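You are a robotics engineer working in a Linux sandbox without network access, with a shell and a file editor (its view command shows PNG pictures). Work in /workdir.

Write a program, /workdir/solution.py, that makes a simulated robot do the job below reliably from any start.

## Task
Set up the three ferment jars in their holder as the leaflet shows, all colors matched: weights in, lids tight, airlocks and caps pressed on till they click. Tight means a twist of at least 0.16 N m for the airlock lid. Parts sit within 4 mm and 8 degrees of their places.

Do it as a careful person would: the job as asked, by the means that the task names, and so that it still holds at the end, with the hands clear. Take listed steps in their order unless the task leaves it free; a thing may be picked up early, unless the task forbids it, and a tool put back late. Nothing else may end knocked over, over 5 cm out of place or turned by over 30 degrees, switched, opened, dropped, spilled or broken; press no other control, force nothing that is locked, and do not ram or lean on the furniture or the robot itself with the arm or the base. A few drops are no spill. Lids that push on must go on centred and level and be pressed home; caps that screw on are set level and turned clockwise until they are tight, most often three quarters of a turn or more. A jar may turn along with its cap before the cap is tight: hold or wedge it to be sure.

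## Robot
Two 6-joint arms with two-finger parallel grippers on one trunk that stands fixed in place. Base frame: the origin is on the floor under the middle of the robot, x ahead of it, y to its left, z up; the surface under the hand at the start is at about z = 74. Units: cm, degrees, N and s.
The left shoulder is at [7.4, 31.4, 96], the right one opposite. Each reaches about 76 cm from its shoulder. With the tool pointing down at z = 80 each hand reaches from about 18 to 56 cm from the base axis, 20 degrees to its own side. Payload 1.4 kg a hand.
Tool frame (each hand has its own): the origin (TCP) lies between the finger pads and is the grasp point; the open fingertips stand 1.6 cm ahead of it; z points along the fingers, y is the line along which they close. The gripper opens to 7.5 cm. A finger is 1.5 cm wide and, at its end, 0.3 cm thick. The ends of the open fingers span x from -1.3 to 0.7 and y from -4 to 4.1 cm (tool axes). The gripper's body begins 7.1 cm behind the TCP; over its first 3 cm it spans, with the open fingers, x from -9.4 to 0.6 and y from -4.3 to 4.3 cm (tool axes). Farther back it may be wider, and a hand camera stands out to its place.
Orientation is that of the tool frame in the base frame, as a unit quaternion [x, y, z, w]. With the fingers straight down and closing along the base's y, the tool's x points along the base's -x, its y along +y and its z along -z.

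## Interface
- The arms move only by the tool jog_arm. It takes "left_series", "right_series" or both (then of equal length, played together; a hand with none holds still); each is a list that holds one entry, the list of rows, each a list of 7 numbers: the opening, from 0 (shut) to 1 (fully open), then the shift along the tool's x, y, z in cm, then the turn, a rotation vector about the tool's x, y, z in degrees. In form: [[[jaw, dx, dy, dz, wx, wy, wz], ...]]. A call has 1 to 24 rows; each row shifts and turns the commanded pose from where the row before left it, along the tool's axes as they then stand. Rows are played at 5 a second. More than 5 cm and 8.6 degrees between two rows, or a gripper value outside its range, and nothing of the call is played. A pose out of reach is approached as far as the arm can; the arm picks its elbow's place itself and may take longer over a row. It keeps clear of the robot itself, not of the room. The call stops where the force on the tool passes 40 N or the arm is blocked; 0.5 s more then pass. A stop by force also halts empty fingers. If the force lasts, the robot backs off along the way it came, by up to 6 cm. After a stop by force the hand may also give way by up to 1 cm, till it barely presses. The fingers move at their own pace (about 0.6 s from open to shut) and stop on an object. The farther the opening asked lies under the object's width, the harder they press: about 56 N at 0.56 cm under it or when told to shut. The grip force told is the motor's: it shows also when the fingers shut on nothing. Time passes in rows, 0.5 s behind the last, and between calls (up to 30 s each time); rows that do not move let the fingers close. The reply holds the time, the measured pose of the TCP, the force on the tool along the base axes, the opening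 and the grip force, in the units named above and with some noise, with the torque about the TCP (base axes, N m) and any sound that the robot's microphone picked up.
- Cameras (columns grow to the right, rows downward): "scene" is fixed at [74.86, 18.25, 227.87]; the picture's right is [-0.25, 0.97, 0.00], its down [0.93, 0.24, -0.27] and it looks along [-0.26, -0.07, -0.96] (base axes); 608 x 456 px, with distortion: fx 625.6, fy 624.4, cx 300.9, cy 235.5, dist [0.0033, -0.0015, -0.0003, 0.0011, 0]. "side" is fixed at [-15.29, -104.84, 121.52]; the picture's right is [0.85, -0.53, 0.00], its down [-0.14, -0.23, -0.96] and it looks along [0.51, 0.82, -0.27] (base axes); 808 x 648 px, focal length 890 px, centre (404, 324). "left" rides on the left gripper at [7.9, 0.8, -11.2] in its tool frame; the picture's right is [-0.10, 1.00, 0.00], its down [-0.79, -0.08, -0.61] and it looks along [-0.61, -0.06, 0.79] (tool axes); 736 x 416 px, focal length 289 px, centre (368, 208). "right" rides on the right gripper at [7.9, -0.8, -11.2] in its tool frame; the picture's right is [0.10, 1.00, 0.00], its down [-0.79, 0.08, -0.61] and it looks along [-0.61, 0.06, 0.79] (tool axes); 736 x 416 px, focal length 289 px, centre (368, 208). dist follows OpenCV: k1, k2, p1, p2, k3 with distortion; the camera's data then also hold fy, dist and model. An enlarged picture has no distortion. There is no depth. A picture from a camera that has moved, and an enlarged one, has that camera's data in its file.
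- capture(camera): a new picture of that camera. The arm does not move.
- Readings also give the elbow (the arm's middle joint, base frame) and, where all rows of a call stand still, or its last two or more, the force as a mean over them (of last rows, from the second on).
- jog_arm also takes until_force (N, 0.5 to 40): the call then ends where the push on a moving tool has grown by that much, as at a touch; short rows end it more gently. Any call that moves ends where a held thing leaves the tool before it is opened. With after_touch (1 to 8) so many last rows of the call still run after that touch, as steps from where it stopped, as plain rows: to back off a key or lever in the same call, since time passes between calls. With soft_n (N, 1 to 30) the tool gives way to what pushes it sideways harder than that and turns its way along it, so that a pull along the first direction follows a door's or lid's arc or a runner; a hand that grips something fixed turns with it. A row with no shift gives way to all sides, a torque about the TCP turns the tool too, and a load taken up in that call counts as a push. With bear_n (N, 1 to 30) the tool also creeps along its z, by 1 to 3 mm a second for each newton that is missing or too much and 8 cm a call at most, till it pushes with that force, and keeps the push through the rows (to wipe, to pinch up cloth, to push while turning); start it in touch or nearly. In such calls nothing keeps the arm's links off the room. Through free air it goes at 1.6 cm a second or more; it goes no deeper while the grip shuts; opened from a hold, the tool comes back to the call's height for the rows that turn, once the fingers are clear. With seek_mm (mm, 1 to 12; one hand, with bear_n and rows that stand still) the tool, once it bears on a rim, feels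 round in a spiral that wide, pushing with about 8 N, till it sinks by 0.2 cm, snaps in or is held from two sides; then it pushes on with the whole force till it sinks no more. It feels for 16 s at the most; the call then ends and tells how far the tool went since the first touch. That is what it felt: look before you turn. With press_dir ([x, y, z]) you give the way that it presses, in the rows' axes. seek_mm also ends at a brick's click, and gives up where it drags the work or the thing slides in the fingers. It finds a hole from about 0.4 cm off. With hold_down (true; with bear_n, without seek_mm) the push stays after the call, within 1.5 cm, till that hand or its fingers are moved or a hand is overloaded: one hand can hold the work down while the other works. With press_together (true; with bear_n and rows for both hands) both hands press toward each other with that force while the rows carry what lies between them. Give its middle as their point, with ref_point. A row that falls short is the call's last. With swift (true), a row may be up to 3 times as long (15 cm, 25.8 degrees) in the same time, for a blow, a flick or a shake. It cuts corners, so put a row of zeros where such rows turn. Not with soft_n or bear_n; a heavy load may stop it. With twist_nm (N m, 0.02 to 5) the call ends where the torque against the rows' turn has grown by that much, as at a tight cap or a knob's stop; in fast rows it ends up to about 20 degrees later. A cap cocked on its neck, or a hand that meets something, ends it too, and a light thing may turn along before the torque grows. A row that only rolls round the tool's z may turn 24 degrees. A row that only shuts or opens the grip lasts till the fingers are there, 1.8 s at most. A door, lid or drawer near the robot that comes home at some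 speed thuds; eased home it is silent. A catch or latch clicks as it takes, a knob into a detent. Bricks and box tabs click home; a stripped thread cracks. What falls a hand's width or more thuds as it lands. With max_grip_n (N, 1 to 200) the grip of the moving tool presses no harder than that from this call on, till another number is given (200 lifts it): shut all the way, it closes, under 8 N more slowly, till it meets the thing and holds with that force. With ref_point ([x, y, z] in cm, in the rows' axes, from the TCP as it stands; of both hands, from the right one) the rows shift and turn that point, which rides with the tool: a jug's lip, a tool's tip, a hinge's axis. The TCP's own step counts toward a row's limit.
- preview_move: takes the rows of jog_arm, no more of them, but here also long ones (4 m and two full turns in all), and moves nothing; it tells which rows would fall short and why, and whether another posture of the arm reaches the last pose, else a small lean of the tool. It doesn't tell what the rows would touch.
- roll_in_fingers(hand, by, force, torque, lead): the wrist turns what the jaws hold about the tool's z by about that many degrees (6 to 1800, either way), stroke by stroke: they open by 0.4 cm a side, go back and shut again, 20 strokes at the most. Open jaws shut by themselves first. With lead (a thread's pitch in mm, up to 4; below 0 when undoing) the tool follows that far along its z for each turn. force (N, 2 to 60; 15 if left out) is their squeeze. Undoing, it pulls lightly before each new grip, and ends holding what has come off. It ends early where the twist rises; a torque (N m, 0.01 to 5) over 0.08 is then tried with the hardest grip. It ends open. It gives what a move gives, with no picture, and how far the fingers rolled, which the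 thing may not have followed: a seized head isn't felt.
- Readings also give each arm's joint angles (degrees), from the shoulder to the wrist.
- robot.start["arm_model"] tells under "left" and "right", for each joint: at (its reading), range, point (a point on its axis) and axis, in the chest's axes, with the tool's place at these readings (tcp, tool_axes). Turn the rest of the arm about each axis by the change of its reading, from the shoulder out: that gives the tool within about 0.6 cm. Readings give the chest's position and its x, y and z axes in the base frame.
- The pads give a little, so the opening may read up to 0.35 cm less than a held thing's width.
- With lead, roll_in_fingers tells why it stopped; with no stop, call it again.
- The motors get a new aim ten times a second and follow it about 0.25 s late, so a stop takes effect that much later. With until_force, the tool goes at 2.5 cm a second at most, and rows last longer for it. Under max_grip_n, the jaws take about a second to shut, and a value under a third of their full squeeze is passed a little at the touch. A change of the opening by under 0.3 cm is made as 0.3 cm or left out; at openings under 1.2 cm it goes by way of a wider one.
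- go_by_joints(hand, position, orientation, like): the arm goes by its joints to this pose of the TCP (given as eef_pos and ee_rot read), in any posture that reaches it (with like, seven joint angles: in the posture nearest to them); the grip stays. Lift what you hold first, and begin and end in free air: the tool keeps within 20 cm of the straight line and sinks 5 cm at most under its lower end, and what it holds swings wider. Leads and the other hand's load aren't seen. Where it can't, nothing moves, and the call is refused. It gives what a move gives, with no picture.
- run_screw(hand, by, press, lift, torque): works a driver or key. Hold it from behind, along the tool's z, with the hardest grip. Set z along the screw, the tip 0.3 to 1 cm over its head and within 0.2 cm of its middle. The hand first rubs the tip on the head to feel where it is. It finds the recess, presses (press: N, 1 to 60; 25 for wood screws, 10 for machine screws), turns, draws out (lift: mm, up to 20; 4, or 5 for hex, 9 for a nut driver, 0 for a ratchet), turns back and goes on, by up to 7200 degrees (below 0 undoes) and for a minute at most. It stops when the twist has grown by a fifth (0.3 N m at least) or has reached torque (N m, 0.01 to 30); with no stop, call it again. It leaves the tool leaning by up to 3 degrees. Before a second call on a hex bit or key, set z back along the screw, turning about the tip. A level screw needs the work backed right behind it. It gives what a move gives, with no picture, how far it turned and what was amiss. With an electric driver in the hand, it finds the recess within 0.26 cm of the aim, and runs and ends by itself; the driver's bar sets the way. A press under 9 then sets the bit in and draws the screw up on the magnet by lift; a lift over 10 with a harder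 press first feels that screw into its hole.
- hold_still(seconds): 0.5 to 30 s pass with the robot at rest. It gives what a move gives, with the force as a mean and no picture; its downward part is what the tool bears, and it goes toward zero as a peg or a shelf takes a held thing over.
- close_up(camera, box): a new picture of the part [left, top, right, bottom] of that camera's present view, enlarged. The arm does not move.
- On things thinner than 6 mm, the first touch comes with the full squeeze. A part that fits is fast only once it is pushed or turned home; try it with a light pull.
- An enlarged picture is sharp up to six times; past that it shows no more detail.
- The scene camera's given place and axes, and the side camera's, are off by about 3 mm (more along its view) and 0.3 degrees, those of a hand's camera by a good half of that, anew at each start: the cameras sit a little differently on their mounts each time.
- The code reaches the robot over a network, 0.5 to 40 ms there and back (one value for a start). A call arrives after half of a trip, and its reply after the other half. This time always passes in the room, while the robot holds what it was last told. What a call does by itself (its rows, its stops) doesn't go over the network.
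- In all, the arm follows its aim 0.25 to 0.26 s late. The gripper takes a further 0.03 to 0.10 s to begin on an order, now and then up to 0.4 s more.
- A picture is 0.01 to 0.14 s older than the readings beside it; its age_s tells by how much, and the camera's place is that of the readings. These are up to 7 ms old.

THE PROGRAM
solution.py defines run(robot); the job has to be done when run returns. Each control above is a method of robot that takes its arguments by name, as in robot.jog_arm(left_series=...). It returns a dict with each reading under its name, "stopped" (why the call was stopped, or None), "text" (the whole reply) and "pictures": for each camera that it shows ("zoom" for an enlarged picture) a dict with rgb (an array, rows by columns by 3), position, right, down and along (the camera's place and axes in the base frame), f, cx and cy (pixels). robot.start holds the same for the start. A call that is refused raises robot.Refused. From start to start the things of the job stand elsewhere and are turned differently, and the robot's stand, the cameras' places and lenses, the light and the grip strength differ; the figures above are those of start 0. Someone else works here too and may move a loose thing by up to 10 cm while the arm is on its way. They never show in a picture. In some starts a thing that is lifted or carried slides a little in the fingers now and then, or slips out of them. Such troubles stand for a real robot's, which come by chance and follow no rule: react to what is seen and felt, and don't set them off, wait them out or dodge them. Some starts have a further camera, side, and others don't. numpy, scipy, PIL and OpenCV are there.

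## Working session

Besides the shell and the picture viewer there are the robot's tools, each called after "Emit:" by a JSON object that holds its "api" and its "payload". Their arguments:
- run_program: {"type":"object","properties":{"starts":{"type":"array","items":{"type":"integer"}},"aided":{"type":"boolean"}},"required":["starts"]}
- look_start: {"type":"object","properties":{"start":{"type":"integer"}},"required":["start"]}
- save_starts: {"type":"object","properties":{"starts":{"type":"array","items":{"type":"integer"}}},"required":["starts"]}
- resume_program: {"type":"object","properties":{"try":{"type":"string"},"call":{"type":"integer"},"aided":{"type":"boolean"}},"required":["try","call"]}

Start 0 reads:
clock: 0.0
left_eef_pos: [28.47, 56.62, 96.13]
left_ee_rot: [-0.002, 1.0, 0.007, -0.001]
left_ft_force: [0.4, -0.5, 0.8]
left_ft_torque: [0.04, -0.01, 0.01]
left_width: 7.51
left_grip_force: 0.1
left_joint angles: [-44.4, 23.2, 0.0, 80.7, 75.6, 90.6, -44.3]
left_elbow: [14.9, 38.71, 120.31]
right_eef_pos: [28.62, -42.48, 95.89]
right_ee_rot: [0.001, 1.0, -0.004, -0.002]
right_ft_force: [0.0, -0.1, -0.9]
right_ft_torque: [-0.02, 0.01, -0.01]
right_width: 7.51
right_grip_force: 0.0
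right_joint angles: [-24.6, 5.7, 0.0, 103.5, 70.8, 90.5, -24.4]
right_elbow: [10.2, -31.9, 122.3]
chest position: [-0.01, 0.0, 96.0]
chest axes: [[1.0, 0.0004, 0.0], [-0.0004, 1.0, 0.0], [0.0, 0.0, 1.0]]
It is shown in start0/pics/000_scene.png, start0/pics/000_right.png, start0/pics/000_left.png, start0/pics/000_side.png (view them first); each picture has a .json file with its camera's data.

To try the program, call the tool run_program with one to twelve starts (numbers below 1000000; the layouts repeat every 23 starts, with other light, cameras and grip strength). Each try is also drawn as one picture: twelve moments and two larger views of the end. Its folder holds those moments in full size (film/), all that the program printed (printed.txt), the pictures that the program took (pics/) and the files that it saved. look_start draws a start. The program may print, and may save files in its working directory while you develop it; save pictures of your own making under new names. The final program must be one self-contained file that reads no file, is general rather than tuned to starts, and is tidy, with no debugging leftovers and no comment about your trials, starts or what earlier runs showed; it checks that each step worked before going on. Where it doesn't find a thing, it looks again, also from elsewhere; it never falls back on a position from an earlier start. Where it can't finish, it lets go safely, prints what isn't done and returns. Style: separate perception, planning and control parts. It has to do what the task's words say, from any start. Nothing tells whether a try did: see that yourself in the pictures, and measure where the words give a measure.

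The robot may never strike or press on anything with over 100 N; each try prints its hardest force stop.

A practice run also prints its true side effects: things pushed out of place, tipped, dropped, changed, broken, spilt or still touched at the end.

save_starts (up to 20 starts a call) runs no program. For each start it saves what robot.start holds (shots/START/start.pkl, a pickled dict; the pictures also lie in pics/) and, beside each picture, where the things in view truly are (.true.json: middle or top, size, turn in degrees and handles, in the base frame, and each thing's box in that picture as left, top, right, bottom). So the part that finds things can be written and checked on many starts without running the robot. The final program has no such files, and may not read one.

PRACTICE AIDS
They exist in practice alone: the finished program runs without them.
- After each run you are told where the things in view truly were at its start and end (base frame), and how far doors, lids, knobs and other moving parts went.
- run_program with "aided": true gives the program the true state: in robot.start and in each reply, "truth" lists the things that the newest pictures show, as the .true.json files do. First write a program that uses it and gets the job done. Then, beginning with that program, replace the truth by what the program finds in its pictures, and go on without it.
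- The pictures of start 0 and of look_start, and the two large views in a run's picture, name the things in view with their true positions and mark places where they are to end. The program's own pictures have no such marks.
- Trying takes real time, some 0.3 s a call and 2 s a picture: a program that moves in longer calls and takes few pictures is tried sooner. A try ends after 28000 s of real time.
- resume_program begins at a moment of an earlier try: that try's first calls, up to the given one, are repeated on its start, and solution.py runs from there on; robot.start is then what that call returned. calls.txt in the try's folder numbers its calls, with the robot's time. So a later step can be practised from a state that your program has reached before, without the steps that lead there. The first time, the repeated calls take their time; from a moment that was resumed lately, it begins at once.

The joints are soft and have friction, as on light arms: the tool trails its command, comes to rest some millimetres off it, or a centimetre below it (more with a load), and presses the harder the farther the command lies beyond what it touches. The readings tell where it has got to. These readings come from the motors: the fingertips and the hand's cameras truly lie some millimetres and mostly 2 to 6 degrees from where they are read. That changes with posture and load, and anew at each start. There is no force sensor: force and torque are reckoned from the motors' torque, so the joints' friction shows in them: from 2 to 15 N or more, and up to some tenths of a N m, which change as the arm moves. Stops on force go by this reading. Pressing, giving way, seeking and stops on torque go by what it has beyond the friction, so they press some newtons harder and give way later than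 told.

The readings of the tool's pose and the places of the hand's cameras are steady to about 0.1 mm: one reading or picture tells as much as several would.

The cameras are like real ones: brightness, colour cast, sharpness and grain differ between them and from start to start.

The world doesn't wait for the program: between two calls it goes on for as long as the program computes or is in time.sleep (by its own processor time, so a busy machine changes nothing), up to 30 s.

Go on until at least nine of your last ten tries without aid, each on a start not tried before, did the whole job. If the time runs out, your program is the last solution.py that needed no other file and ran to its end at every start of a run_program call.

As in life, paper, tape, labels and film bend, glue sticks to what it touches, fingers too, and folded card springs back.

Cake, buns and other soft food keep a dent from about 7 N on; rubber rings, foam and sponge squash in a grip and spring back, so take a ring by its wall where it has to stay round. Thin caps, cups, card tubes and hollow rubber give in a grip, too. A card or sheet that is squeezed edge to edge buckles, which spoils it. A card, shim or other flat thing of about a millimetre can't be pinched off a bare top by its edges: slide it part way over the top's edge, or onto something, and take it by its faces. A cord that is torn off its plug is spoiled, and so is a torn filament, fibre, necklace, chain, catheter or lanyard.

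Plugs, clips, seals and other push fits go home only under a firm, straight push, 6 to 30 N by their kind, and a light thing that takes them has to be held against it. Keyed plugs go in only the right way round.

```bash
cd /workdir; ls -laR . | head -50; nproc; free -g; python3 -c "import numpy, scipy, cv2, PIL; print(numpy.__version__, scipy.__version__, cv2.__version__, PIL.__version__)"; python3 --version
```

```text
.:
total 16
drwxr-xr-x  4 agent agent 4096 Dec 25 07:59 .
drwxr-xr-x 22 root  root  4096 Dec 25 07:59 ..
drwxr-xr-x  2 agent agent 4096 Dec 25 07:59 pics
drwxr-xr-x  3 agent agent 4096 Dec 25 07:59 start0

./pics:
total 8
drwxr-xr-x 2 agent agent 4096 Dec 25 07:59 .
drwxr-xr-x 4 agent agent 4096 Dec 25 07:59 ..

./start0:
total 12
drwxr-xr-x 3 agent agent 4096 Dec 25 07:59 .
drwxr-xr-x 4 agent agent 4096 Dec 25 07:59 ..
drwxr-xr-x 2 agent agent 4096 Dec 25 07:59 pics

./start0/pics:
total 1948
drwxr-xr-x 2 agent agent   4096 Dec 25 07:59 .
drwxr-xr-x 3 agent agent   4096 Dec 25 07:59 ..
-rw-r--r-- 1 agent agent    195 Jan  1  1970 000_left.json
-rw-r--r-- 1 agent agent 360118 Jan  1  1970 000_left.png
-rw-r--r-- 1 agent agent    196 Jan  1  1970 000_right.json
-rw-r--r-- 1 agent agent 356950 Jan  1  1970 000_right.png
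-rw-r--r-- 1 agent agent    272 Jan  1  1970 000_scene.json
-rw-r--r-- 1 agent agent 380671 Jan  1  1970 000_scene.png
-rw-r--r-- 1 agent agent    197 Jan  1  1970 000_side.json
-rw-r--r-- 1 agent agent 865733 Jan  1  1970 000_side.png
2
               total        used        free      shared  buff/cache   available
Mem:               3           0           3           0           0           3
Swap:              0           0           0
2.3.5 1.16.1 4.12.0 12.3.0
Python 3.13.15
```

View /workdir/start0/pics/000_scene.png

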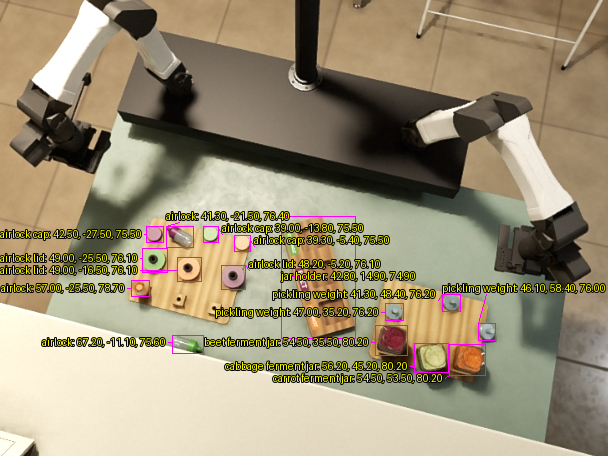

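View /workdir/start0/pics/000_right.png

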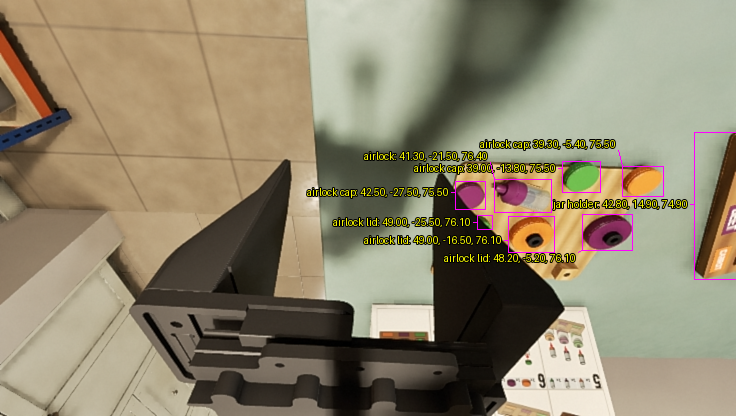

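View /workdir/start0/pics/000_left.png

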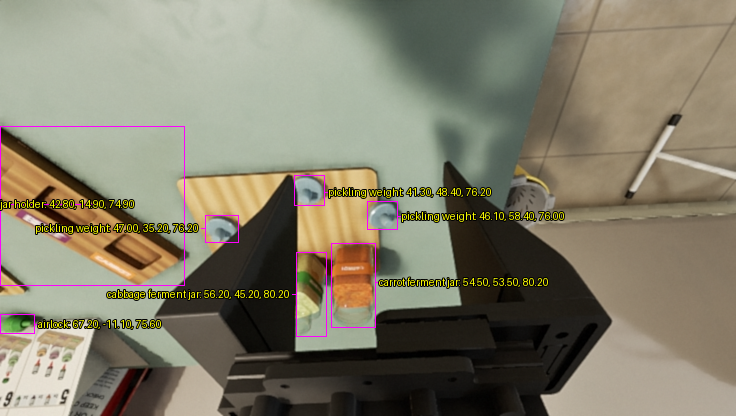

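View /workdir/start0/pics/000_side.png

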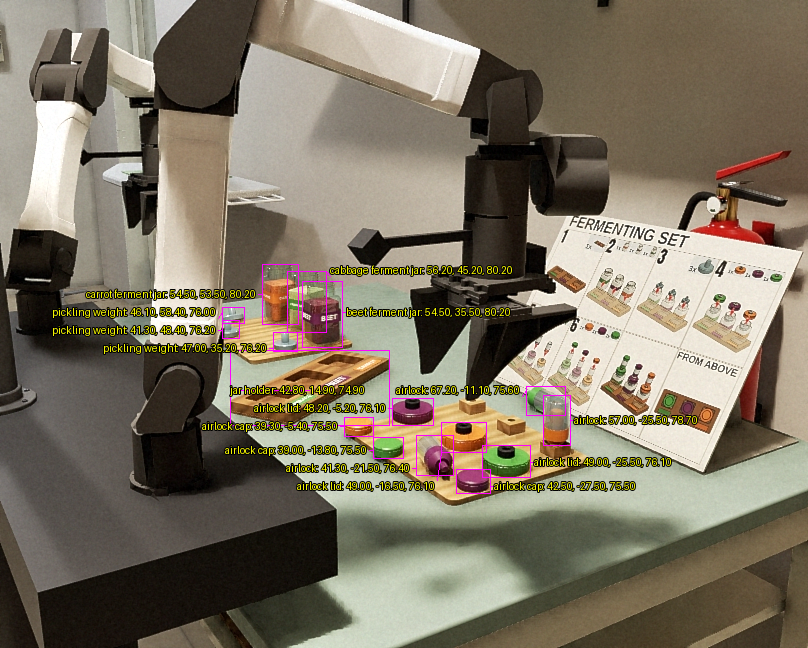

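Emit:
{"api": "save_starts", "payload": {"starts": [0,1,2,3,4,5,6,7,8,9,10,11]}}

```text
shots/0: start.pkl, pics/000_scene.true.json, pics/000_right.true.json, pics/000_left.true.json, pics/000_side.true.json
shots/1: start.pkl, pics/000_scene.true.json, pics/000_right.true.json, pics/000_left.true.json, pics/000_side.true.json
shots/2: start.pkl, pics/000_scene.true.json, pics/000_right.true.json, pics/000_left.true.json, pics/000_side.true.json
shots/3: start.pkl, pics/000_scene.true.json, pics/000_right.true.json, pics/000_left.true.json, pics/000_side.true.json
shots/4: start.pkl, pics/000_scene.true.json, pics/000_right.true.json, pics/000_left.true.json, pics/000_side.true.json
shots/5: start.pkl, pics/000_scene.true.json, pics/000_right.true.json, pics/000_left.true.json, pics/000_side.true.json
shots/6: start.pkl, pics/000_scene.true.json, pics/000_right.true.json, pics/000_left.true.json, pics/000_side.true.json
shots/7: start.pkl, pics/000_scene.true.json, pics/000_right.true.json, pics/000_left.true.json, pics/000_side.true.json
shots/8: start.pkl, pics/000_scene.true.json, pics/000_right.true.json, pics/000_left.true.json, pics/000_side.true.json
shots/9: start.pkl, pics/000_scene.true.json, pics/000_right.true.json, pics/000_left.true.json, pics/000_side.true.json
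shots/10: start.pkl, pics/000_scene.true.json, pics/000_right.true.json, pics/000_left.true.json, pics/000_side.true.json
shots/11: start.pkl, pics/000_scene.true.json, pics/000_right.true.json, pics/000_left.true.json, pics/000_side.true.json
```

```bash
cd /workdir; cat start0/pics/*.json; ls -R shots | head -40
```

```text
{"position": [20.71, 57.24, 107.5], "right": [0.0934, 0.9955, 0.0129], "down": [0.7887, -0.0819, 0.6093], "along": [0.6076, -0.0467, -0.7928], "f": 289.0, "cx": 368.0, "cy": 208.0, "age_s": 0.02}{"position": [20.77, -43.12, 107.18], "right": [-0.0969, 0.9953, -0.0081], "down": [0.79, 0.0819, 0.6077], "along": [0.6054, 0.0525, -0.7942], "f": 289.0, "cx": 368.0, "cy": 208.0, "age_s": 0.034}{"position": [74.86, 18.25, 227.87], "right": [-0.2452, 0.9695, 0.0], "down": [0.934, 0.2362, -0.2682], "along": [-0.26, -0.0658, -0.9634], "f": 625.6, "cx": 300.9, "cy": 235.5, "fy": 624.4, "dist": [0.0033, -0.0015, -0.0003, 0.0011, 0], "model": "radial", "age_s": 0.037}{"position": [-15.29, -104.84, 121.52], "right": [0.8475, -0.5308, 0.0], "down": [-0.1412, -0.2255, -0.964], "along": [0.5117, 0.8169, -0.266], "f": 890.2, "cx": 404.0, "cy": 324.0, "age_s": 0.084}shots:
0
1
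10
11
2
3
4
5
6
7
8
9

shots/0:
pics
start.pkl

shots/0/pics:
000_left.json
000_left.png
000_left.true.json
000_right.json
000_right.png
000_right.true.json
000_scene.json
000_scene.png
000_scene.true.json
000_side.json
000_side.png
000_side.true.json

shots/1:
pics
start.pkl

shots/1/pics:
000_left.json
000_left.png
000_left.true.json
```

Emit:
{"api": "save_starts", "payload": {"starts": [12,13,14,15,16,17,18,19,20,21,22]}}

```text
shots/12: start.pkl, pics/000_scene.true.json, pics/000_right.true.json, pics/000_left.true.json, pics/000_side.true.json
shots/13: start.pkl, pics/000_scene.true.json, pics/000_right.true.json, pics/000_left.true.json, pics/000_side.true.json
shots/14: start.pkl, pics/000_scene.true.json, pics/000_right.true.json, pics/000_left.true.json, pics/000_side.true.json
shots/15: start.pkl, pics/000_scene.true.json, pics/000_right.true.json, pics/000_left.true.json, pics/000_side.true.json
shots/16: start.pkl, pics/000_scene.true.json, pics/000_right.true.json, pics/000_left.true.json, pics/000_side.true.json
shots/17: start.pkl, pics/000_scene.true.json, pics/000_right.true.json, pics/000_left.true.json, pics/000_side.true.json
shots/18: start.pkl, pics/000_scene.true.json, pics/000_right.true.json, pics/000_left.true.json, pics/000_side.true.json
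shots/19: start.pkl, pics/000_scene.true.json, pics/000_right.true.json, pics/000_left.true.json, pics/000_side.true.json
shots/20: start.pkl, pics/000_scene.true.json, pics/000_right.true.json, pics/000_left.true.json, pics/000_side.true.json
shots/21: start.pkl, pics/000_scene.true.json, pics/000_right.true.json, pics/000_left.true.json, pics/000_side.true.json
shots/22: start.pkl, pics/000_scene.true.json, pics/000_right.true.json, pics/000_left.true.json, pics/000_side.true.json
```

```bash
cd /workdir; cat shots/0/pics/000_side.true.json; echo; python3 -c "
import pickle
d=pickle.load(open('shots/0/start.pkl','rb'))
for k,v in d.items():
    if k=='pictures':
        for c,p in v.items(): print(c,{kk:(vv if kk!='rgb' else vv.shape) for kk,vv in p.items()})
    else: print(k,repr(v))
"
```

```text
{"time_s": 0.0, "things": [{"name": "jar holder", "centre": [42.8, 14.9, 74.9], "size": [29.0, 11.0, 1.8], "yaw": 30.0, "tilt": 0, "foot_top_z": [74.0, 75.8], "box": [230, 350, 389, 425]}, {"name": "cabbage ferment jar", "centre": [56.2, 45.2, 80.2], "size": [5.9, 5.9, 10.8], "yaw": -157.0, "tilt": 0, "foot_top_z": [74.8, 85.6], "box": [287, 271, 326, 332]}, {"name": "pickling weight", "centre": [46.1, 58.4, 76.0], "size": [4.2, 4.2, 2.9], "yaw": -155.0, "tilt": 21, "foot_top_z": [73.7, 78.4], "box": [222, 307, 244, 323]}, {"name": "beet ferment jar", "centre": [54.5, 35.5, 80.2], "size": [5.9, 5.9, 10.8], "yaw": -90.0, "tilt": 0, "foot_top_z": [74.8, 85.6], "box": [302, 281, 342, 347]}, {"name": "pickling weight", "centre": [41.3, 48.4, 76.2], "size": [4.2, 4.2, 2.9], "yaw": 179.0, "tilt": 0, "foot_top_z": [74.8, 77.7], "box": [222, 320, 239, 338]}, {"name": "carrot ferment jar", "centre": [54.5, 53.5, 80.2], "size": [5.9, 5.9, 10.8], "yaw": -90.0, "tilt": 0, "foot_top_z":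 [74.8, 85.6], "box": [262, 264, 298, 324]}, {"name": "pickling weight", "centre": [47.0, 35.2, 76.2], "size": [4.2, 4.2, 2.9], "yaw": 109.0, "tilt": 0, "foot_top_z": [74.8, 77.7], "box": [273, 332, 297, 351]}, {"name": "airlock lid", "centre": [49.0, -25.5, 76.1], "size": [5.8, 5.8, 2.6], "yaw": 90.0, "tilt": 0, "foot_top_z": [74.8, 77.4], "box": [482, 445, 530, 477]}, {"name": "airlock", "centre": [67.2, -11.1, 75.6], "size": [3.2, 3.2, 7.0], "yaw": 177.0, "tilt": 90, "foot_top_z": [73.7, 77.5], "box": [526, 386, 565, 415]}, {"name": "airlock cap", "centre": [39.0, -13.8, 75.5], "size": [3.9, 3.9, 1.4], "yaw": 175.0, "tilt": 0, "foot_top_z": [74.8, 76.1], "box": [373, 437, 403, 458]}, {"name": "airlock lid", "centre": [48.2, -5.2, 76.1], "size": [5.8, 5.8, 2.6], "yaw": 9.0, "tilt": 0, "foot_top_z": [74.8, 77.4], "box": [392, 398, 433, 425]}, {"name": "airlock", "centre": [41.3, -21.5, 76.4], "size": [3.2, 3.2, 7.0], "yaw": 164.0, "tilt": 90, "foot_top_z": [74.2, 78.7], "box": [416, 435, 453, 475]}, {"name": "airlock cap", "centre": [42.5, -27.5, 75.5], "size": [3.9, 3.9, 1.4], "yaw": -3.0, "tilt": 0, "foot_top_z": [74.8, 76.1], "box": [456, 469, 490, 493]}, {"name": "airlock lid", "centre": [49.0, -16.5, 76.1], "size": [5.8, 5.8, 2.6], "yaw": 90.0, "tilt": 0, "foot_top_z": [74.8, 77.4], "box": [441, 422, 486, 452]}, {"name": "airlock", "centre": [57.0, -25.5, 78.7], "size": [3.2, 3.2, 7.0], "yaw": 90.0, "tilt": 0, "foot_top_z": [75.2, 82.2], "box": [543, 395, 570, 445]}, {"name": "airlock cap", "centre": [39.3, -5.4, 75.5], "size": [3.9, 3.9, 1.4], "yaw": 1.0, "tilt": 0, "foot_top_z": [74.8, 76.1], "box": [344, 417, 373, 436]}]}
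stopped None
text 'clock: 0.0\nleft_eef_pos: [28.47, 56.62, 96.13]\nleft_ee_rot: [-0.002, 1.0, 0.007, -0.001]\nleft_ft_force: [0.4, -0.5, 0.8]\nleft_ft_torque: [0.04, -0.01, 0.01]\nleft_width: 7.51\nleft_grip_force: 0.1\nleft_joint angles: [-44.4, 23.2, 0.0, 80.7, 75.6, 90.6, -44.3]\nleft_elbow: [14.9, 38.71, 120.31]\nright_eef_pos: [28.62, -42.48, 95.89]\nright_ee_rot: [0.001, 1.0, -0.004, -0.002]\nright_ft_force: [0.0, -0.1, -0.9]\nright_ft_torque: [-0.02, 0.01, -0.01]\nright_width: 7.51\nright_grip_force: 0.0\nright_joint angles: [-24.6, 5.7, 0.0, 103.5, 70.8, 90.5, -24.4]\nright_elbow: [10.2, -31.9, 122.3]\nchest position: [-0.01, 0.0, 96.0]\nchest axes: [[1.0, 0.0004, 0.0], [-0.0004, 1.0, 0.0], [0.0, 0.0, 1.0]]'
clock 0.0
left_eef_pos [28.47, 56.62, 96.13]
left_ee_rot [-0.002, 1.0, 0.007, -0.001]
left_ft_force [0.4, -0.5, 0.8]
left_ft_torque [0.04, -0.01, 0.01]
left_width 7.51
left_grip_force 0.1
left_joint angles [-44.4, 23.2, 0.0, 80.7, 75.6, 90.6, -44.3]
left_elbow [14.9, 38.71, 120.31]
right_eef_pos [28.62, -42.48, 95.89]
right_ee_rot [0.001, 1.0, -0.004, -0.002]
right_ft_force [0.0, -0.1, -0.9]
right_ft_torque [-0.02, 0.01, -0.01]
right_width 7.51
right_grip_force 0.0
right_joint angles [-24.6, 5.7, 0.0, 103.5, 70.8, 90.5, -24.4]
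right_elbow [10.2, -31.9, 122.3]
chest position [-0.01, 0.0, 96.0]
chest axes [[1.0, 0.0004, 0.0], [-0.0004, 1.0, 0.0], [0.0, 0.0, 1.0]]
scene {'position': array([ 74.86,  18.25, 227.87]), 'right': array([-0.2452,  0.9695,  0.    ]), 'down': array([ 0.934 ,  0.2362, -0.2682]), 'along': array([-0.26  , -0.0658, -0.9634]), 'f': 625.6, 'cx': 300.9, 'cy': 235.5, 'fy': 624.4, 'dist': array([ 0.0033, -0.0015, -0.0003,  0.0011,  0.    ]), 'model': 'radial', 'age_s': 0.037, 'rgb': (456, 608, 3)}
right {'position': array([ 20.77, -43.12, 107.18]), 'right': array([-0.0969,  0.9953, -0.0081]), 'down': array([0.79  , 0.0819, 0.6077]), 'along': array([ 0.6054,  0.0525, -0.7942]), 'f': 289.0, 'cx': 368.0, 'cy': 208.0, 'age_s': 0.034, 'rgb': (416, 736, 3)}
left {'position': array([ 20.71,  57.24, 107.5 ]), 'right': array([0.0934, 0.9955, 0.0129]), 'down': array([ 0.7887, -0.0819,  0.6093]), 'along': array([ 0.6076, -0.0467, -0.7928]), 'f': 289.0, 'cx': 368.0, 'cy': 208.0, 'age_s': 0.02, 'rgb': (416, 736, 3)}
side {'position': array([ -15.29, -104.84,  121.52]), 'right': array([ 0.8475, -0.5308,  0.    ]), 'down': array([-0.1412, -0.2255, -0.964 ]), 'along': array([ 0.5117,  0.8169, -0.266 ]), 'f': 890.2, 'cx': 404.0, 'cy': 324.0, 'age_s': 0.084, 'rgb': (648, 808, 3)}
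arm_model {'left': {'at': [-44.43, 23.25, 0.0, 80.67, 75.58, 90.6, -44.28], 'range': [[-148.0, 173.0], [-88.0, 118.0], [0.0, 0.0], [2.0, 175.0], [-88.0, 88.0], [2.0, 178.0], [-118.0, 118.0]], 'point': [[6.0, 30.0, -4.09], [7.43, 31.4, 0.0], [7.43, 31.4, 0.0], [14.87, 38.69, 24.26], [32.88, 56.35, 24.19], [35.75, 59.16, 16.82], [32.92, 56.45, 13.26]], 'axis': [[0.0, 0.0, -1.0], [-0.7001, 0.7141, 0.0], [0.0, 0.0, 0.0], [-0.7001, 0.7141, 0.0], [-0.7001, 0.7141, 0.0], [0.7141, 0.7, 0.0087], [0.001, -0.0135, 0.9999]], 'slides': [False, False, False, False, False, False, False], 'tcp': [28.51, 56.61, 0.16], 'tool_axes': [[-1.0, -0.0028, 0.001], [-0.0027, 0.9999, 0.0135], [-0.001, 0.0135, -0.9999]]}, 'right': {'at': [-24.57, 5.7, 0.0, 103.45, 70.84, 90.54, -24.44], 'range': [[-148.0, 173.0], [-88.0, 118.0], [0.0, 0.0], [2.0, 175.0], [-88.0, 88.0], [2.0, 178.0], [-118.0, 118.0]], 'point': [[6.0, -30.0, -4.09], [7.82, -30.83, 0.0], [7.82, -30.83, 0.0], [10.21, -31.92, 26.27], [33.04, -42.36, 23.9], [36.64, -44.01, 16.5], [33.03, -42.39, 12.97]], 'axis': [[0.0, 0.0, 1.0], [0.4158, 0.9095, 0.0], [0.0, 0.0, 0.0], [0.4158, 0.9095, 0.0], [0.4158, 0.9095, 0.0], [-0.9095, 0.4158, 0.0], [-0.0039, -0.0085, -1.0]], 'slides': [False, False, False, False, False, False, False], 'tcp': [28.58, -42.5, -0.11], 'tool_axes': [[-1.0, 0.0023, 0.0039], [0.0023, 1.0, -0.0085], [-0.0039, -0.0085, -1.0]]}}
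```

```bash
cd /workdir; mkdir -p tmp; cat > tools.py <<'EOF'
import pickle, json, numpy as np, cv2
from PIL import Image
def load(s): return pickle.load(open(f'/workdir/shots/{s}/start.pkl','rb'))
def truth(s):
    import glob
    out={}
    for f in glob.glob(f'/workdir/shots/{s}/pics/*.true.json'):
        for t in json.load(open(f))['things']:
            out[(t['name'],tuple(t['centre']))]=t
    return list(out.values())
def mosaic(imgs, cols, name):
    h=max(i.shape[0] for i in imgs); w=max(i.shape[1] for i in imgs)
    rows=(len(imgs)+cols-1)//cols
    M=np.zeros((rows*h,cols*w,3),np.uint8)
    for k,i in enumerate(imgs):
        M[(k//cols)*h:(k//cols)*h+i.shape[0],(k%cols)*w:(k%cols)*w+i.shape[1]]=i
    Image.fromarray(M).save(name)
EOF
python3 -c "
from tools import *
ims=[]
for s in range(12):
    d=load(s); ims.append(d['pictures']['scene']['rgb'])
mosaic(ims,3,'tmp/m1.png')
for s in range(23):
    d=load(s); p=d['pictures']
    print(s, list(p), p['scene']['position'], p['scene']['rgb'].shape, round(p['scene']['f']), p['left']['rgb'].shape, p['left']['f'], d['left_eef_pos'], d['right_eef_pos'], d['chest position'], 'dist' in p['left'])
"
```

```text
0 ['scene', 'right', 'left', 'side'] [ 74.86  18.25 227.87] (456, 608, 3) 626 (416, 736, 3) 289.0 [28.47, 56.62, 96.13] [28.62, -42.48, 95.89] [-0.01, 0.0, 96.0] False
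1 ['scene', 'right', 'left', 'side'] [ 56.04  64.69 225.11] (456, 608, 3) 538 (416, 736, 3) 289.0 [23.38, 49.84, 95.98] [28.64, -42.72, 95.95] [-0.01, 0.01, 96.0] False
2 ['scene', 'right', 'left', 'side'] [ 78.98  32.67 230.32] (456, 608, 3) 558 (416, 736, 3) 289.0 [27.83, 44.05, 100.3] [30.11, -54.81, 96.18] [-0.0, -0.01, 96.01] False
3 ['scene', 'right', 'left', 'side'] [ 59.11  54.52 223.49] (456, 608, 3) 580 (416, 736, 3) 289.0 [26.03, 46.27, 100.26] [26.22, -45.95, 98.73] [-0.01, 0.01, 95.99] False
4 ['scene', 'right', 'left', 'side'] [ 78.41  63.99 231.04] (456, 608, 3) 624 (416, 736, 3) 289.0 [24.15, 48.62, 100.34] [28.27, -43.9, 95.92] [0.01, 0.01, 95.99] False
5 ['scene', 'right', 'left', 'side'] [ 57.16  76.93 222.31] (456, 608, 3) 555 (416, 736, 3) 289.0 [30.14, 25.25, 95.91] [30.3, -39.8, 100.73] [0.0, 0.02, 95.99] False
6 ['scene', 'right', 'left', 'side'] [ 67.06  55.21 230.07] (456, 608, 3) 545 (416, 736, 3) 289.0 [24.21, 48.68, 98.83] [27.9, -43.58, 95.78] [-0.01, -0.01, 96.01] False
7 ['scene', 'right', 'left', 'side'] [ 77.24  29.54 229.07] (456, 608, 3) 625 (416, 736, 3) 289.0 [30.88, 12.27, 100.64] [37.1, -19.13, 96.09] [-0.0, -0.0, 96.01] False
8 ['scene', 'right', 'left', 'side'] [ 67.77  -9.47 223.43] (456, 608, 3) 626 (416, 736, 3) 289.0 [28.03, 43.71, 101.98] [35.41, -17.56, 96.02] [0.01, -0.01, 96.01] False
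9 ['scene', 'right', 'left', 'side'] [  2.19   2.18 149.46] (456, 608, 3) 275 (416, 736, 3) 289.0 [23.8, 49.08, 96.08] [28.15, -43.23, 95.92] [0.01, -0.0, 96.0] False
10 ['scene', 'right', 'left', 'side'] [ 66.77  26.91 227.73] (456, 608, 3) 587 (416, 736, 3) 289.0 [28.3, 43.28, 100.44] [33.9, -20.12, 96.1] [0.01, 0.01, 95.98] False
11 ['scene', 'right', 'left', 'side'] [ 66.66  21.89 229.61] (456, 608, 3) 593 (416, 736, 3) 289.0 [23.53, 49.04, 98.11] [28.48, -43.37, 95.94] [-0.01, 0.01, 95.99] False
12 ['scene', 'right', 'left', 'side'] [ 46.    23.43 223.98] (456, 608, 3) 444 (416, 736, 3) 289.0 [30.21, 13.99, 96.1] [26.4, -46.13, 95.89] [0.02, 0.01, 96.0] False
13 ['scene', 'right', 'left', 'side'] [ 68.91  33.55 228.62] (456, 608, 3) 564 (416, 736, 3) 289.0 [27.13, 44.84, 98.81] [25.15, -47.48, 96.0] [0.0, -0.01, 96.0] False
14 ['scene', 'right', 'left', 'side'] [ 57.72  58.56 224.3 ] (456, 608, 3) 546 (416, 736, 3) 289.0 [32.11, 23.2, 102.17] [29.12, -41.97, 96.03] [-0.0, 0.0, 96.03] False
15 ['scene', 'right', 'left', 'side'] [ 73.85  34.5  229.96] (456, 608, 3) 619 (416, 736, 3) 289.0 [23.59, 49.51, 98.1] [28.4, -42.88, 95.82] [-0.01, 0.0, 96.01] False
16 ['scene', 'right', 'left', 'side'] [ 58.89  -7.73 219.35] (456, 608, 3) 556 (416, 736, 3) 289.0 [23.19, 49.39, 101.78] [28.77, -42.56, 99.43] [-0.0, -0.01, 95.98] False
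17 ['scene', 'right', 'left', 'side'] [ 46.85  44.94 223.01] (456, 608, 3) 480 (416, 736, 3) 289.0 [30.77, 12.66, 96.16] [26.67, -45.86, 99.46] [0.0, 0.0, 96.0] False
18 ['scene', 'right', 'left', 'side'] [ 51.47  -1.52 219.72] (456, 608, 3) 589 (416, 736, 3) 289.0 [24.71, 47.76, 99.7] [27.4, -44.52, 99.41] [0.01, -0.0, 96.0] False
19 ['scene', 'right', 'left', 'side'] [ 66.     4.49 227.68] (456, 608, 3) 626 (416, 736, 3) 289.0 [37.06, 21.76, 96.09] [29.43, -41.68, 100.47] [0.01, 0.0, 96.0] False
20 ['scene', 'right', 'left', 'side'] [ 80.95  81.33 223.26] (456, 608, 3) 626 (416, 736, 3) 289.0 [27.17, 44.85, 100.1] [34.75, -18.67, 96.1] [-0.02, 0.0, 95.99] False
21 ['scene', 'right', 'left', 'side'] [ 76.6   38.23 230.99] (456, 608, 3) 573 (416, 736, 3) 289.0 [26.84, 45.71, 96.05] [25.7, -46.95, 96.0] [0.0, 0.0, 95.99] False
22 ['scene', 'right', 'left', 'side'] [ 76.69  36.33 231.55] (456, 608, 3) 623 (416, 736, 3) 289.0 [25.29, 47.35, 95.96] [27.0, -45.07, 101.26] [-0.0, 0.01, 96.0] False
```

View /workdir/tmp/m1.png

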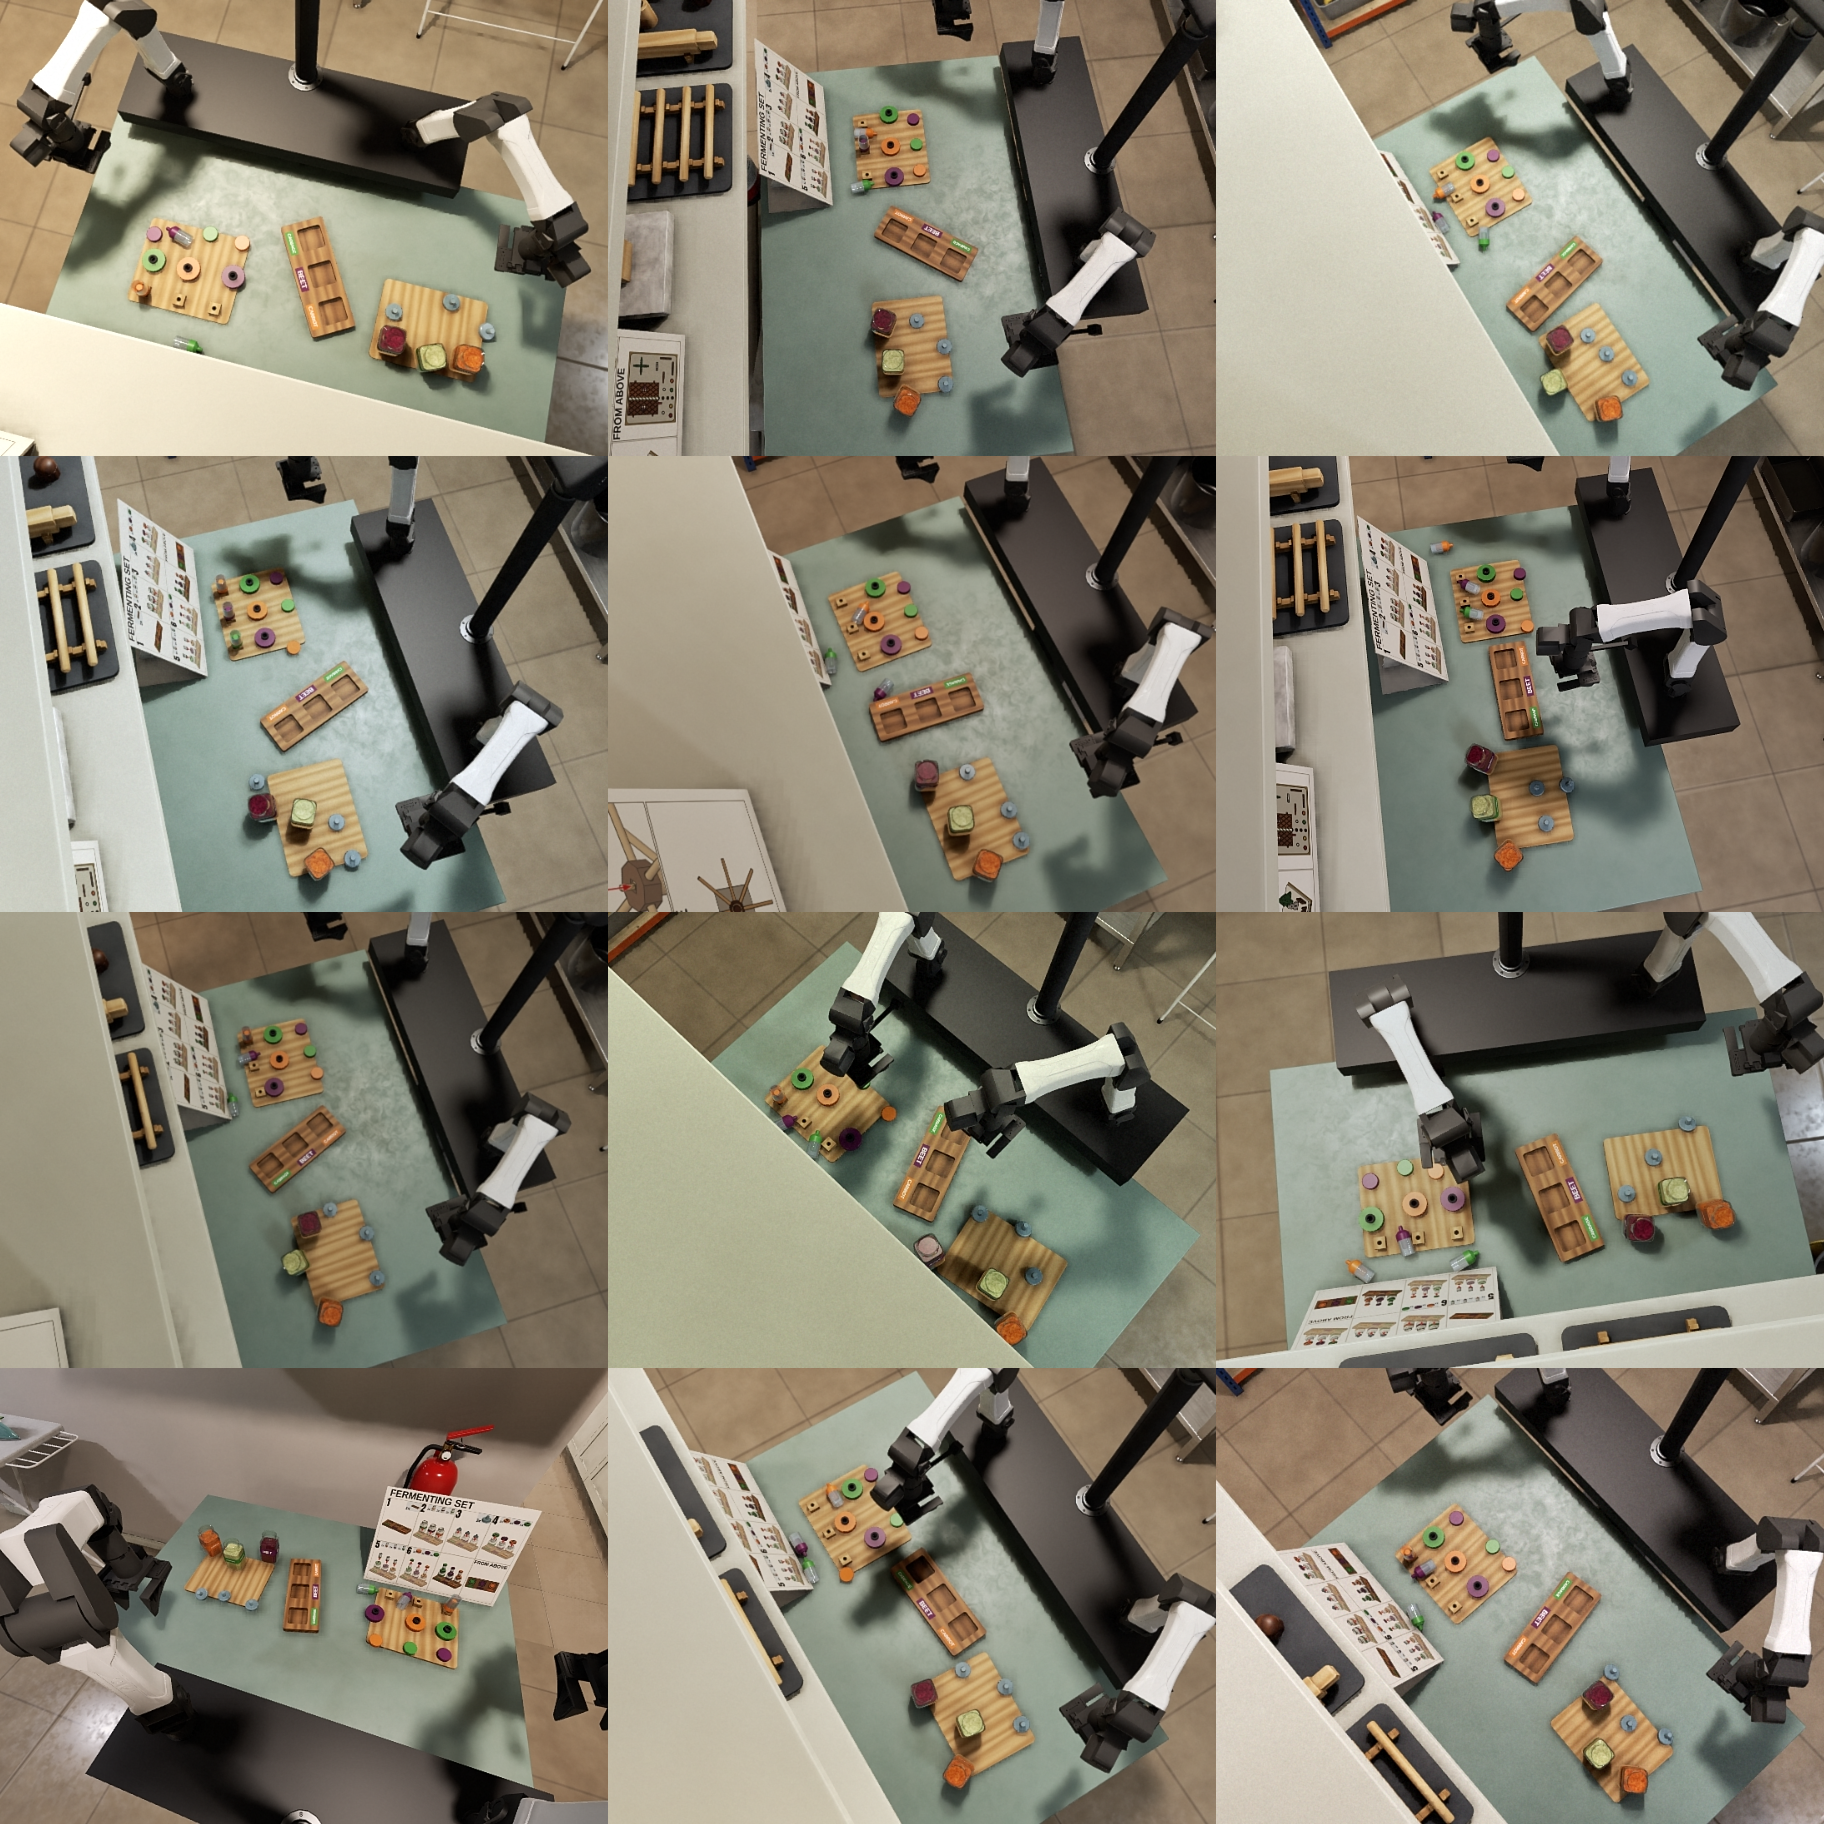

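```bash
cd /workdir; python3 -c "
from tools import *
for s in range(23):
    T=truth(s)
    def f(n,yaw=True): return ' '.join('(%.0f,%.0f,%.1f%s%s)'%(*t['centre'],(' y%d'%t['yaw']) if yaw else '',(' t%d'%t['tilt']) if t['tilt'] else '') for t in T if t['name']==n)
    print(s,'H',f('jar holder'),'J',f('cabbage ferment jar'),f('beet ferment jar'),f('carrot ferment jar'))
    print('   W',f('pickling weight',0),'A',f('airlock'))
    print('   L',f('airlock lid',0),'C',f('airlock cap',0), set(t['name'] for t in T)-{'jar holder','cabbage ferment jar','beet ferment jar','carrot ferment jar','pickling weight','airlock','airlock lid','airlock cap'} or '')
"
```

```text
0 H (43,15,74.9 y30) J (56,45,80.2 y-157) (54,36,80.2 y-90) (54,54,80.2 y-90)
   W (46,58,76.0 t21) (41,48,76.2) (47,35,76.2) A (67,-11,75.6 y177 t90) (41,-22,76.4 y164 t90) (57,-26,78.7 y90)
   L (49,-26,76.1) (48,-5,76.1) (49,-16,76.1) C (39,-14,75.5) (42,-28,75.5) (39,-5,75.5) 
1 H (47,16,74.9 y-35) J (59,49,80.2 y-7) (61,38,80.2 y-27) (57,59,80.0 y-34 t12)
   W (46,56,76.2) (45,46,76.2) (52,38,76.2) A (64,-4,76.4 y97 t90) (62,-16,78.7 y90) (61,-22,76.4 y87 t90)
   L (54,-28,76.1) (54,-6,76.1) (54,-16,76.1) C (46,-16,75.5) (46,-26,75.5) (46,-8,75.5) 
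2 H (51,6,74.9 y14) J (67,29,79.8 y-6 t10) (60,20,80.2 y-90) (58,42,80.2 y-110)
   W (48,38,76.2) (50,30,76.2) (52,23,76.2) A (62,-16,75.8 y143 t79) (70,-28,75.6 y-176 t90) (65,-35,76.3 y-87 t89)
   L (54,-40,76.1) (54,-22,76.1) (54,-32,76.1) C (45,-30,75.5) (46,-38,75.5) (46,-22,75.5) 
3 H (41,5,74.9 y21) J (52,33,80.2 y154) (61,29,79.8 y-5 t11) (52,46,80.2 y-69)
   W (43,46,76.2) (61,22,75.4) (44,37,76.2) A (57,-18,78.7 y90) (57,-26,78.7 y90) (57,-36,78.7 y90)
   L (49,-36,76.1) (49,-18,76.1) (49,-26,76.1) C (40,-26,75.5) (41,-36,75.5) (42,-13,75.2 t18) 
4 H (52,13,74.9 y-4) J (57,44,80.2 y-106) (60,31,80.2 y70) (55,56,80.2 y135)
   W (44,54,76.2) (44,46,76.2) (49,33,76.2) A (71,-10,75.6 y164 t90) (61,4,75.6 y-58 t90) (58,-20,76.4 y130 t90)
   L (51,-26,76.1) (54,-8,76.1) (56,-16,76.1) C (45,-15,75.5) (44,-23,75.5) (45,-8,75.5) 
5 H (47,19,74.9 y-90) J (61,52,79.9 y176 t17) (60,39,80.0 y-123 t14) (57,64,79.9 y32 t11)
   W (46,58,76.2) (46,48,76.2) (38,49,76.0 t21) A (56,-7,76.4 y-114 t90) (55,-17,76.4 y-127 t90) (61,-33,75.6 y92 t90)
   L (49,-20,76.1) (49,-2,76.1) (49,-12,76.1) C (41,-12,75.5) (39,-19,75.5) (40,0,75.5) 
6 H (56,12,74.9 y-156) J (66,44,79.9 y-168 t12) (60,36,80.2 y-90) (61,59,79.9 y60 t12)
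   W (46,54,76.2) (44,42,76.2) (52,33,76.2) A (71,-7,75.6 y177 t91) (62,-20,76.4 y93 t90) (61,-26,78.7 y87)
   L (53,-25,76.1) (58,-8,76.1) (54,-16,76.1) C (44,-17,75.5) (44,-25,75.5) (44,-9,75.5) 
7 H (42,6,74.9 y19) J (55,36,80.2 y-81) (60,20,79.8 y-16 t10) (60,46,79.9 y-13 t11)
   W (47,42,76.2) (39,33,76.0 t21) (44,22,76.2) A (59,-20,76.4 y122 t90) (61,-30,76.2 y38 t102) (57,-36,78.7 y90)
   L (49,-36,76.1) (52,-14,76.1) (48,-27,76.1) C (39,-23,75.5) (39,-33,75.5) (40,-12,75.2 t15) 
8 H (52,4,74.9 y-166) J (54,30,80.2 y-90) (62,20,79.8 y-10 t10) (61,39,79.9 y-82 t13)
   W (38,37,76.0 t19) (53,20,76.2) (45,28,76.2) A (63,-20,75.6 y22 t90) (57,-34,76.4 y101 t90) (62,-45,75.6 y-40 t90)
   L (51,-41,76.1) (49,-21,76.1) (49,-30,76.1) C (40,-32,75.5) (42,-40,75.5) (42,-24,75.5) 
9 H (55,18,74.9 y14) J (60,44,80.2 y-90) (67,34,79.8 y5 t11) (63,56,80.2 y-27)
   W (43,50,76.1 t25) (45,42,76.2) (45,32,76.2) A (62,-2,75.6 y-176 t90) (61,-14,76.4 y70 t90) (62,-28,78.7 y88)
   L (54,-27,76.1) (53,-6,76.1) (54,-18,76.1) C (45,-18,75.5) (46,-27,75.5) (44,-8,75.5) 
10 H (42,0,74.9 y94) J (52,31,80.2 y-10) (58,19,80.2 y168) (60,40,80.0 y-154 t14)
   W (40,38,76.2) (39,28,76.2) (46,19,76.2) A (66,-25,75.6 y174 t90) (66,-32,75.6 y179 t90) (50,-40,76.4 y178 t90)
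   L (45,-39,76.1) (47,-24,76.1) (52,-32,76.1) C (39,-25,75.5) (39,-40,75.5) (59,-19,75.3 t20) 
11 H (46,14,74.9 y11) J (60,44,80.2 y-92) (50,34,80.2 y-1) (58,54,80.2 y133)
   W (44,53,76.1 t22) (49,45,76.2) (43,32,76.0 t19) A (72,-12,75.6 y162 t90) (62,-20,76.4 y82 t90) (62,-26,78.7 y90)
   L (54,-26,76.1) (54,-8,76.1) (54,-16,76.1) C (44,-13,75.5) (46,-26,75.5) (44,-7,75.5) 
12 H (48,2,74.9 y-8) J (51,40,80.2 y116) (61,29,80.2 y-138) (58,52,80.2 y-133)
   W (47,53,76.0 t20) (66,41,75.4) (51,31,76.2) A (61,-16,76.4 y-121 t90) (72,-23,75.6 y178 t90) (62,-30,78.7 y90)
   L (54,-30,76.1) (54,-12,76.1) (54,-22,76.1) C (46,-18,75.5) (46,-32,75.5) (46,-10,75.5) 
13 H (51,2,74.9 y19) J (54,33,80.2 y-97) (57,23,80.2 y88) (51,44,80.2 y-163)
   W (41,42,76.2) (43,34,76.2) (39,26,76.2) A (62,-4,75.6 y79 t90) (56,-24,76.4 y80 t90) (57,-33,76.7 y123 t95)
   L (49,-36,76.1) (50,-18,76.1) (50,-27,76.1) C (42,-23,75.5) (39,-31,75.5) (42,-18,75.5) 
14 H (53,21,74.9 y4) J (54,45,80.2 y-89) (60,34,79.9 y-117 t12) (55,56,80.2 y83)
   W (41,56,76.2) (44,46,76.2) (39,37,76.2) A (60,-4,76.3 y64 t102) (56,-22,76.4 y-107 t90) (57,-26,78.7 y90)
   L (47,-27,76.1) (49,-3,76.0 t16) (48,-16,76.1) C (41,-16,75.5) (40,-23,75.5) (38,-7,75.5) 
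15 H (47,19,74.9 y-5) J (61,44,79.9 y-170 t11) (59,29,79.8 y12 t13) (48,51,80.2 y-10)
   W (40,58,76.1 t23) (40,47,76.2) (50,33,76.2) A (57,-11,76.4 y87 t90) (57,-16,78.7 y90) (57,-26,78.7 y90)
   L (49,-26,76.1) (54,-4,76.1) (49,-16,76.1) C (41,-16,75.5) (41,-26,75.5) (41,-8,75.5) 
16 H (48,15,74.9 y-174) J (62,44,79.8 y14 t9) (56,35,80.2 y71) (51,52,80.2 y-3)
   W (58,57,76.2) (43,41,76.2) (45,33,76.2) A (58,-11,76.4 y-68 t90) (57,-16,78.7 y90) (57,-26,78.7 y90)
   L (49,-26,76.1) (49,-8,76.1) (49,-16,76.1) C (58,-3,75.3 t21) (40,-27,75.5) (40,-10,75.5) 
17 H (41,6,74.9 y8) J (60,40,79.9 y-8 t14) (57,32,80.2 y65) (58,54,79.9 y-157 t12)
   W (47,47,76.2) (44,36,76.2) (41,26,76.1 t22) A (67,-16,75.6 y157 t91) (57,-22,78.7 y90) (59,-27,76.4 y72 t91)
   L (52,-32,76.1) (49,-12,76.1) (49,-22,76.1) C (41,-22,75.5) (40,-27,75.5) (41,-14,75.5) 
18 H (42,12,74.9 y146) J (54,40,80.2 y110) (55,32,80.2 y-93) (50,50,80.2 y-105)
   W (42,51,76.2) (45,37,76.2) (48,28,76.2) A (57,-11,78.7 y87) (64,-20,75.6 y-1 t90) (64,-31,75.6 y177 t90)
   L (48,-28,76.1) (49,-10,76.1) (48,-19,76.1) C (40,-19,75.5) (40,-28,75.5) (39,-13,75.5) 
19 H (52,18,74.9 y-93) J (59,50,80.2 y63) (60,40,80.2 y-91) (60,58,80.2 y-91)
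   W (47,63,76.0 t18) (49,48,76.2) (48,42,76.2) A (64,-5,76.4 y94 t90) (60,8,75.6 y-51 t91) (70,-13,75.6 y-4 t90)
   L (54,-20,76.1) (54,-2,76.1) (54,-12,76.1) C (46,-14,75.5) (46,-20,75.5) (47,-6,75.5) 
20 H (50,4,74.9 y0) J (57,34,80.2 y174) (58,23,80.2 y-39) (59,47,80.2 y-2)
   W (46,49,76.1 t22) (45,37,76.2) (45,29,76.2) A (64,-12,75.6 y173 t90) (61,-28,78.7 y88) (60,-33,76.4 y-70 t90)
   L (53,-36,76.1) (53,-18,76.1) (52,-26,76.1) C (45,-27,75.5) (45,-36,75.5) (44,-18,75.5) 
21 H (53,2,74.9 y178) J (63,22,80.2 y150) (54,26,80.2 y95) (60,46,80.2 y68)
   W (48,44,76.2) (66,33,75.4) (49,36,76.2) A (71,-15,75.6 y-170 t91) (64,-22,76.4 y48 t91) (71,-32,75.6 y177 t90)
   L (52,-38,76.1) (54,-18,76.1) (54,-26,76.1) C (46,-26,75.5) (44,-36,75.5) (44,-15,75.5) 
22 H (44,7,74.9 y-179) J (56,38,80.2 y-96) (55,29,80.2 y-96) (60,47,80.2 y130)
   W (45,51,76.2) (46,44,76.2) (43,35,76.2) A (55,-11,78.7 y92) (56,-20,78.7 y92) (55,-25,76.4 y74 t90)
   L (48,-30,76.1) (48,-11,76.1) (48,-21,76.1) C (40,-21,75.5) (40,-30,75.5) (39,-12,75.5) 
```

Emit:
{"api": "look_start", "payload": {"start": 9}}

```text
clock: 0.0
left_eef_pos: [23.8, 49.08, 96.08]
left_ee_rot: [-0.001, 1.0, 0.004, -0.004]
left_ft_force: [0.2, 0.1, 0.3]
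left_ft_torque: [0.05, 0.03, -0.02]
left_width: 7.49
left_grip_force: 0.0
left_joint angles: [-40.3, 4.7, 0.0, 104.1, 71.2, 90.7, -40.2]
left_elbow: [9.19, 32.72, 122.31]
right_eef_pos: [28.15, -43.23, 95.92]
right_ee_rot: [0.003, 1.0, -0.005, -0.002]
right_ft_force: [0.7, -0.1, 0.6]
right_ft_torque: [0.0, 0.02, 0.02]
right_width: 7.49
right_grip_force: 0.1
right_joint angles: [-26.2, 5.5, 0.0, 103.6, 70.8, 90.6, -25.9]
right_elbow: [10.09, -31.99, 122.3]
chest position: [0.01, -0.0, 96.0]
chest axes: [[1.0, 0.0, 0.0], [0.0, 1.0, 0.0], [0.0, 0.0, 1.0]]
head pan, tilt: [17.8, 55.8]
pictures: runs/003_start9/pics/000_scene.png, runs/003_start9/pics/000_right.png, runs/003_start9/pics/000_left.png, runs/003_start9/pics/000_side.png
```

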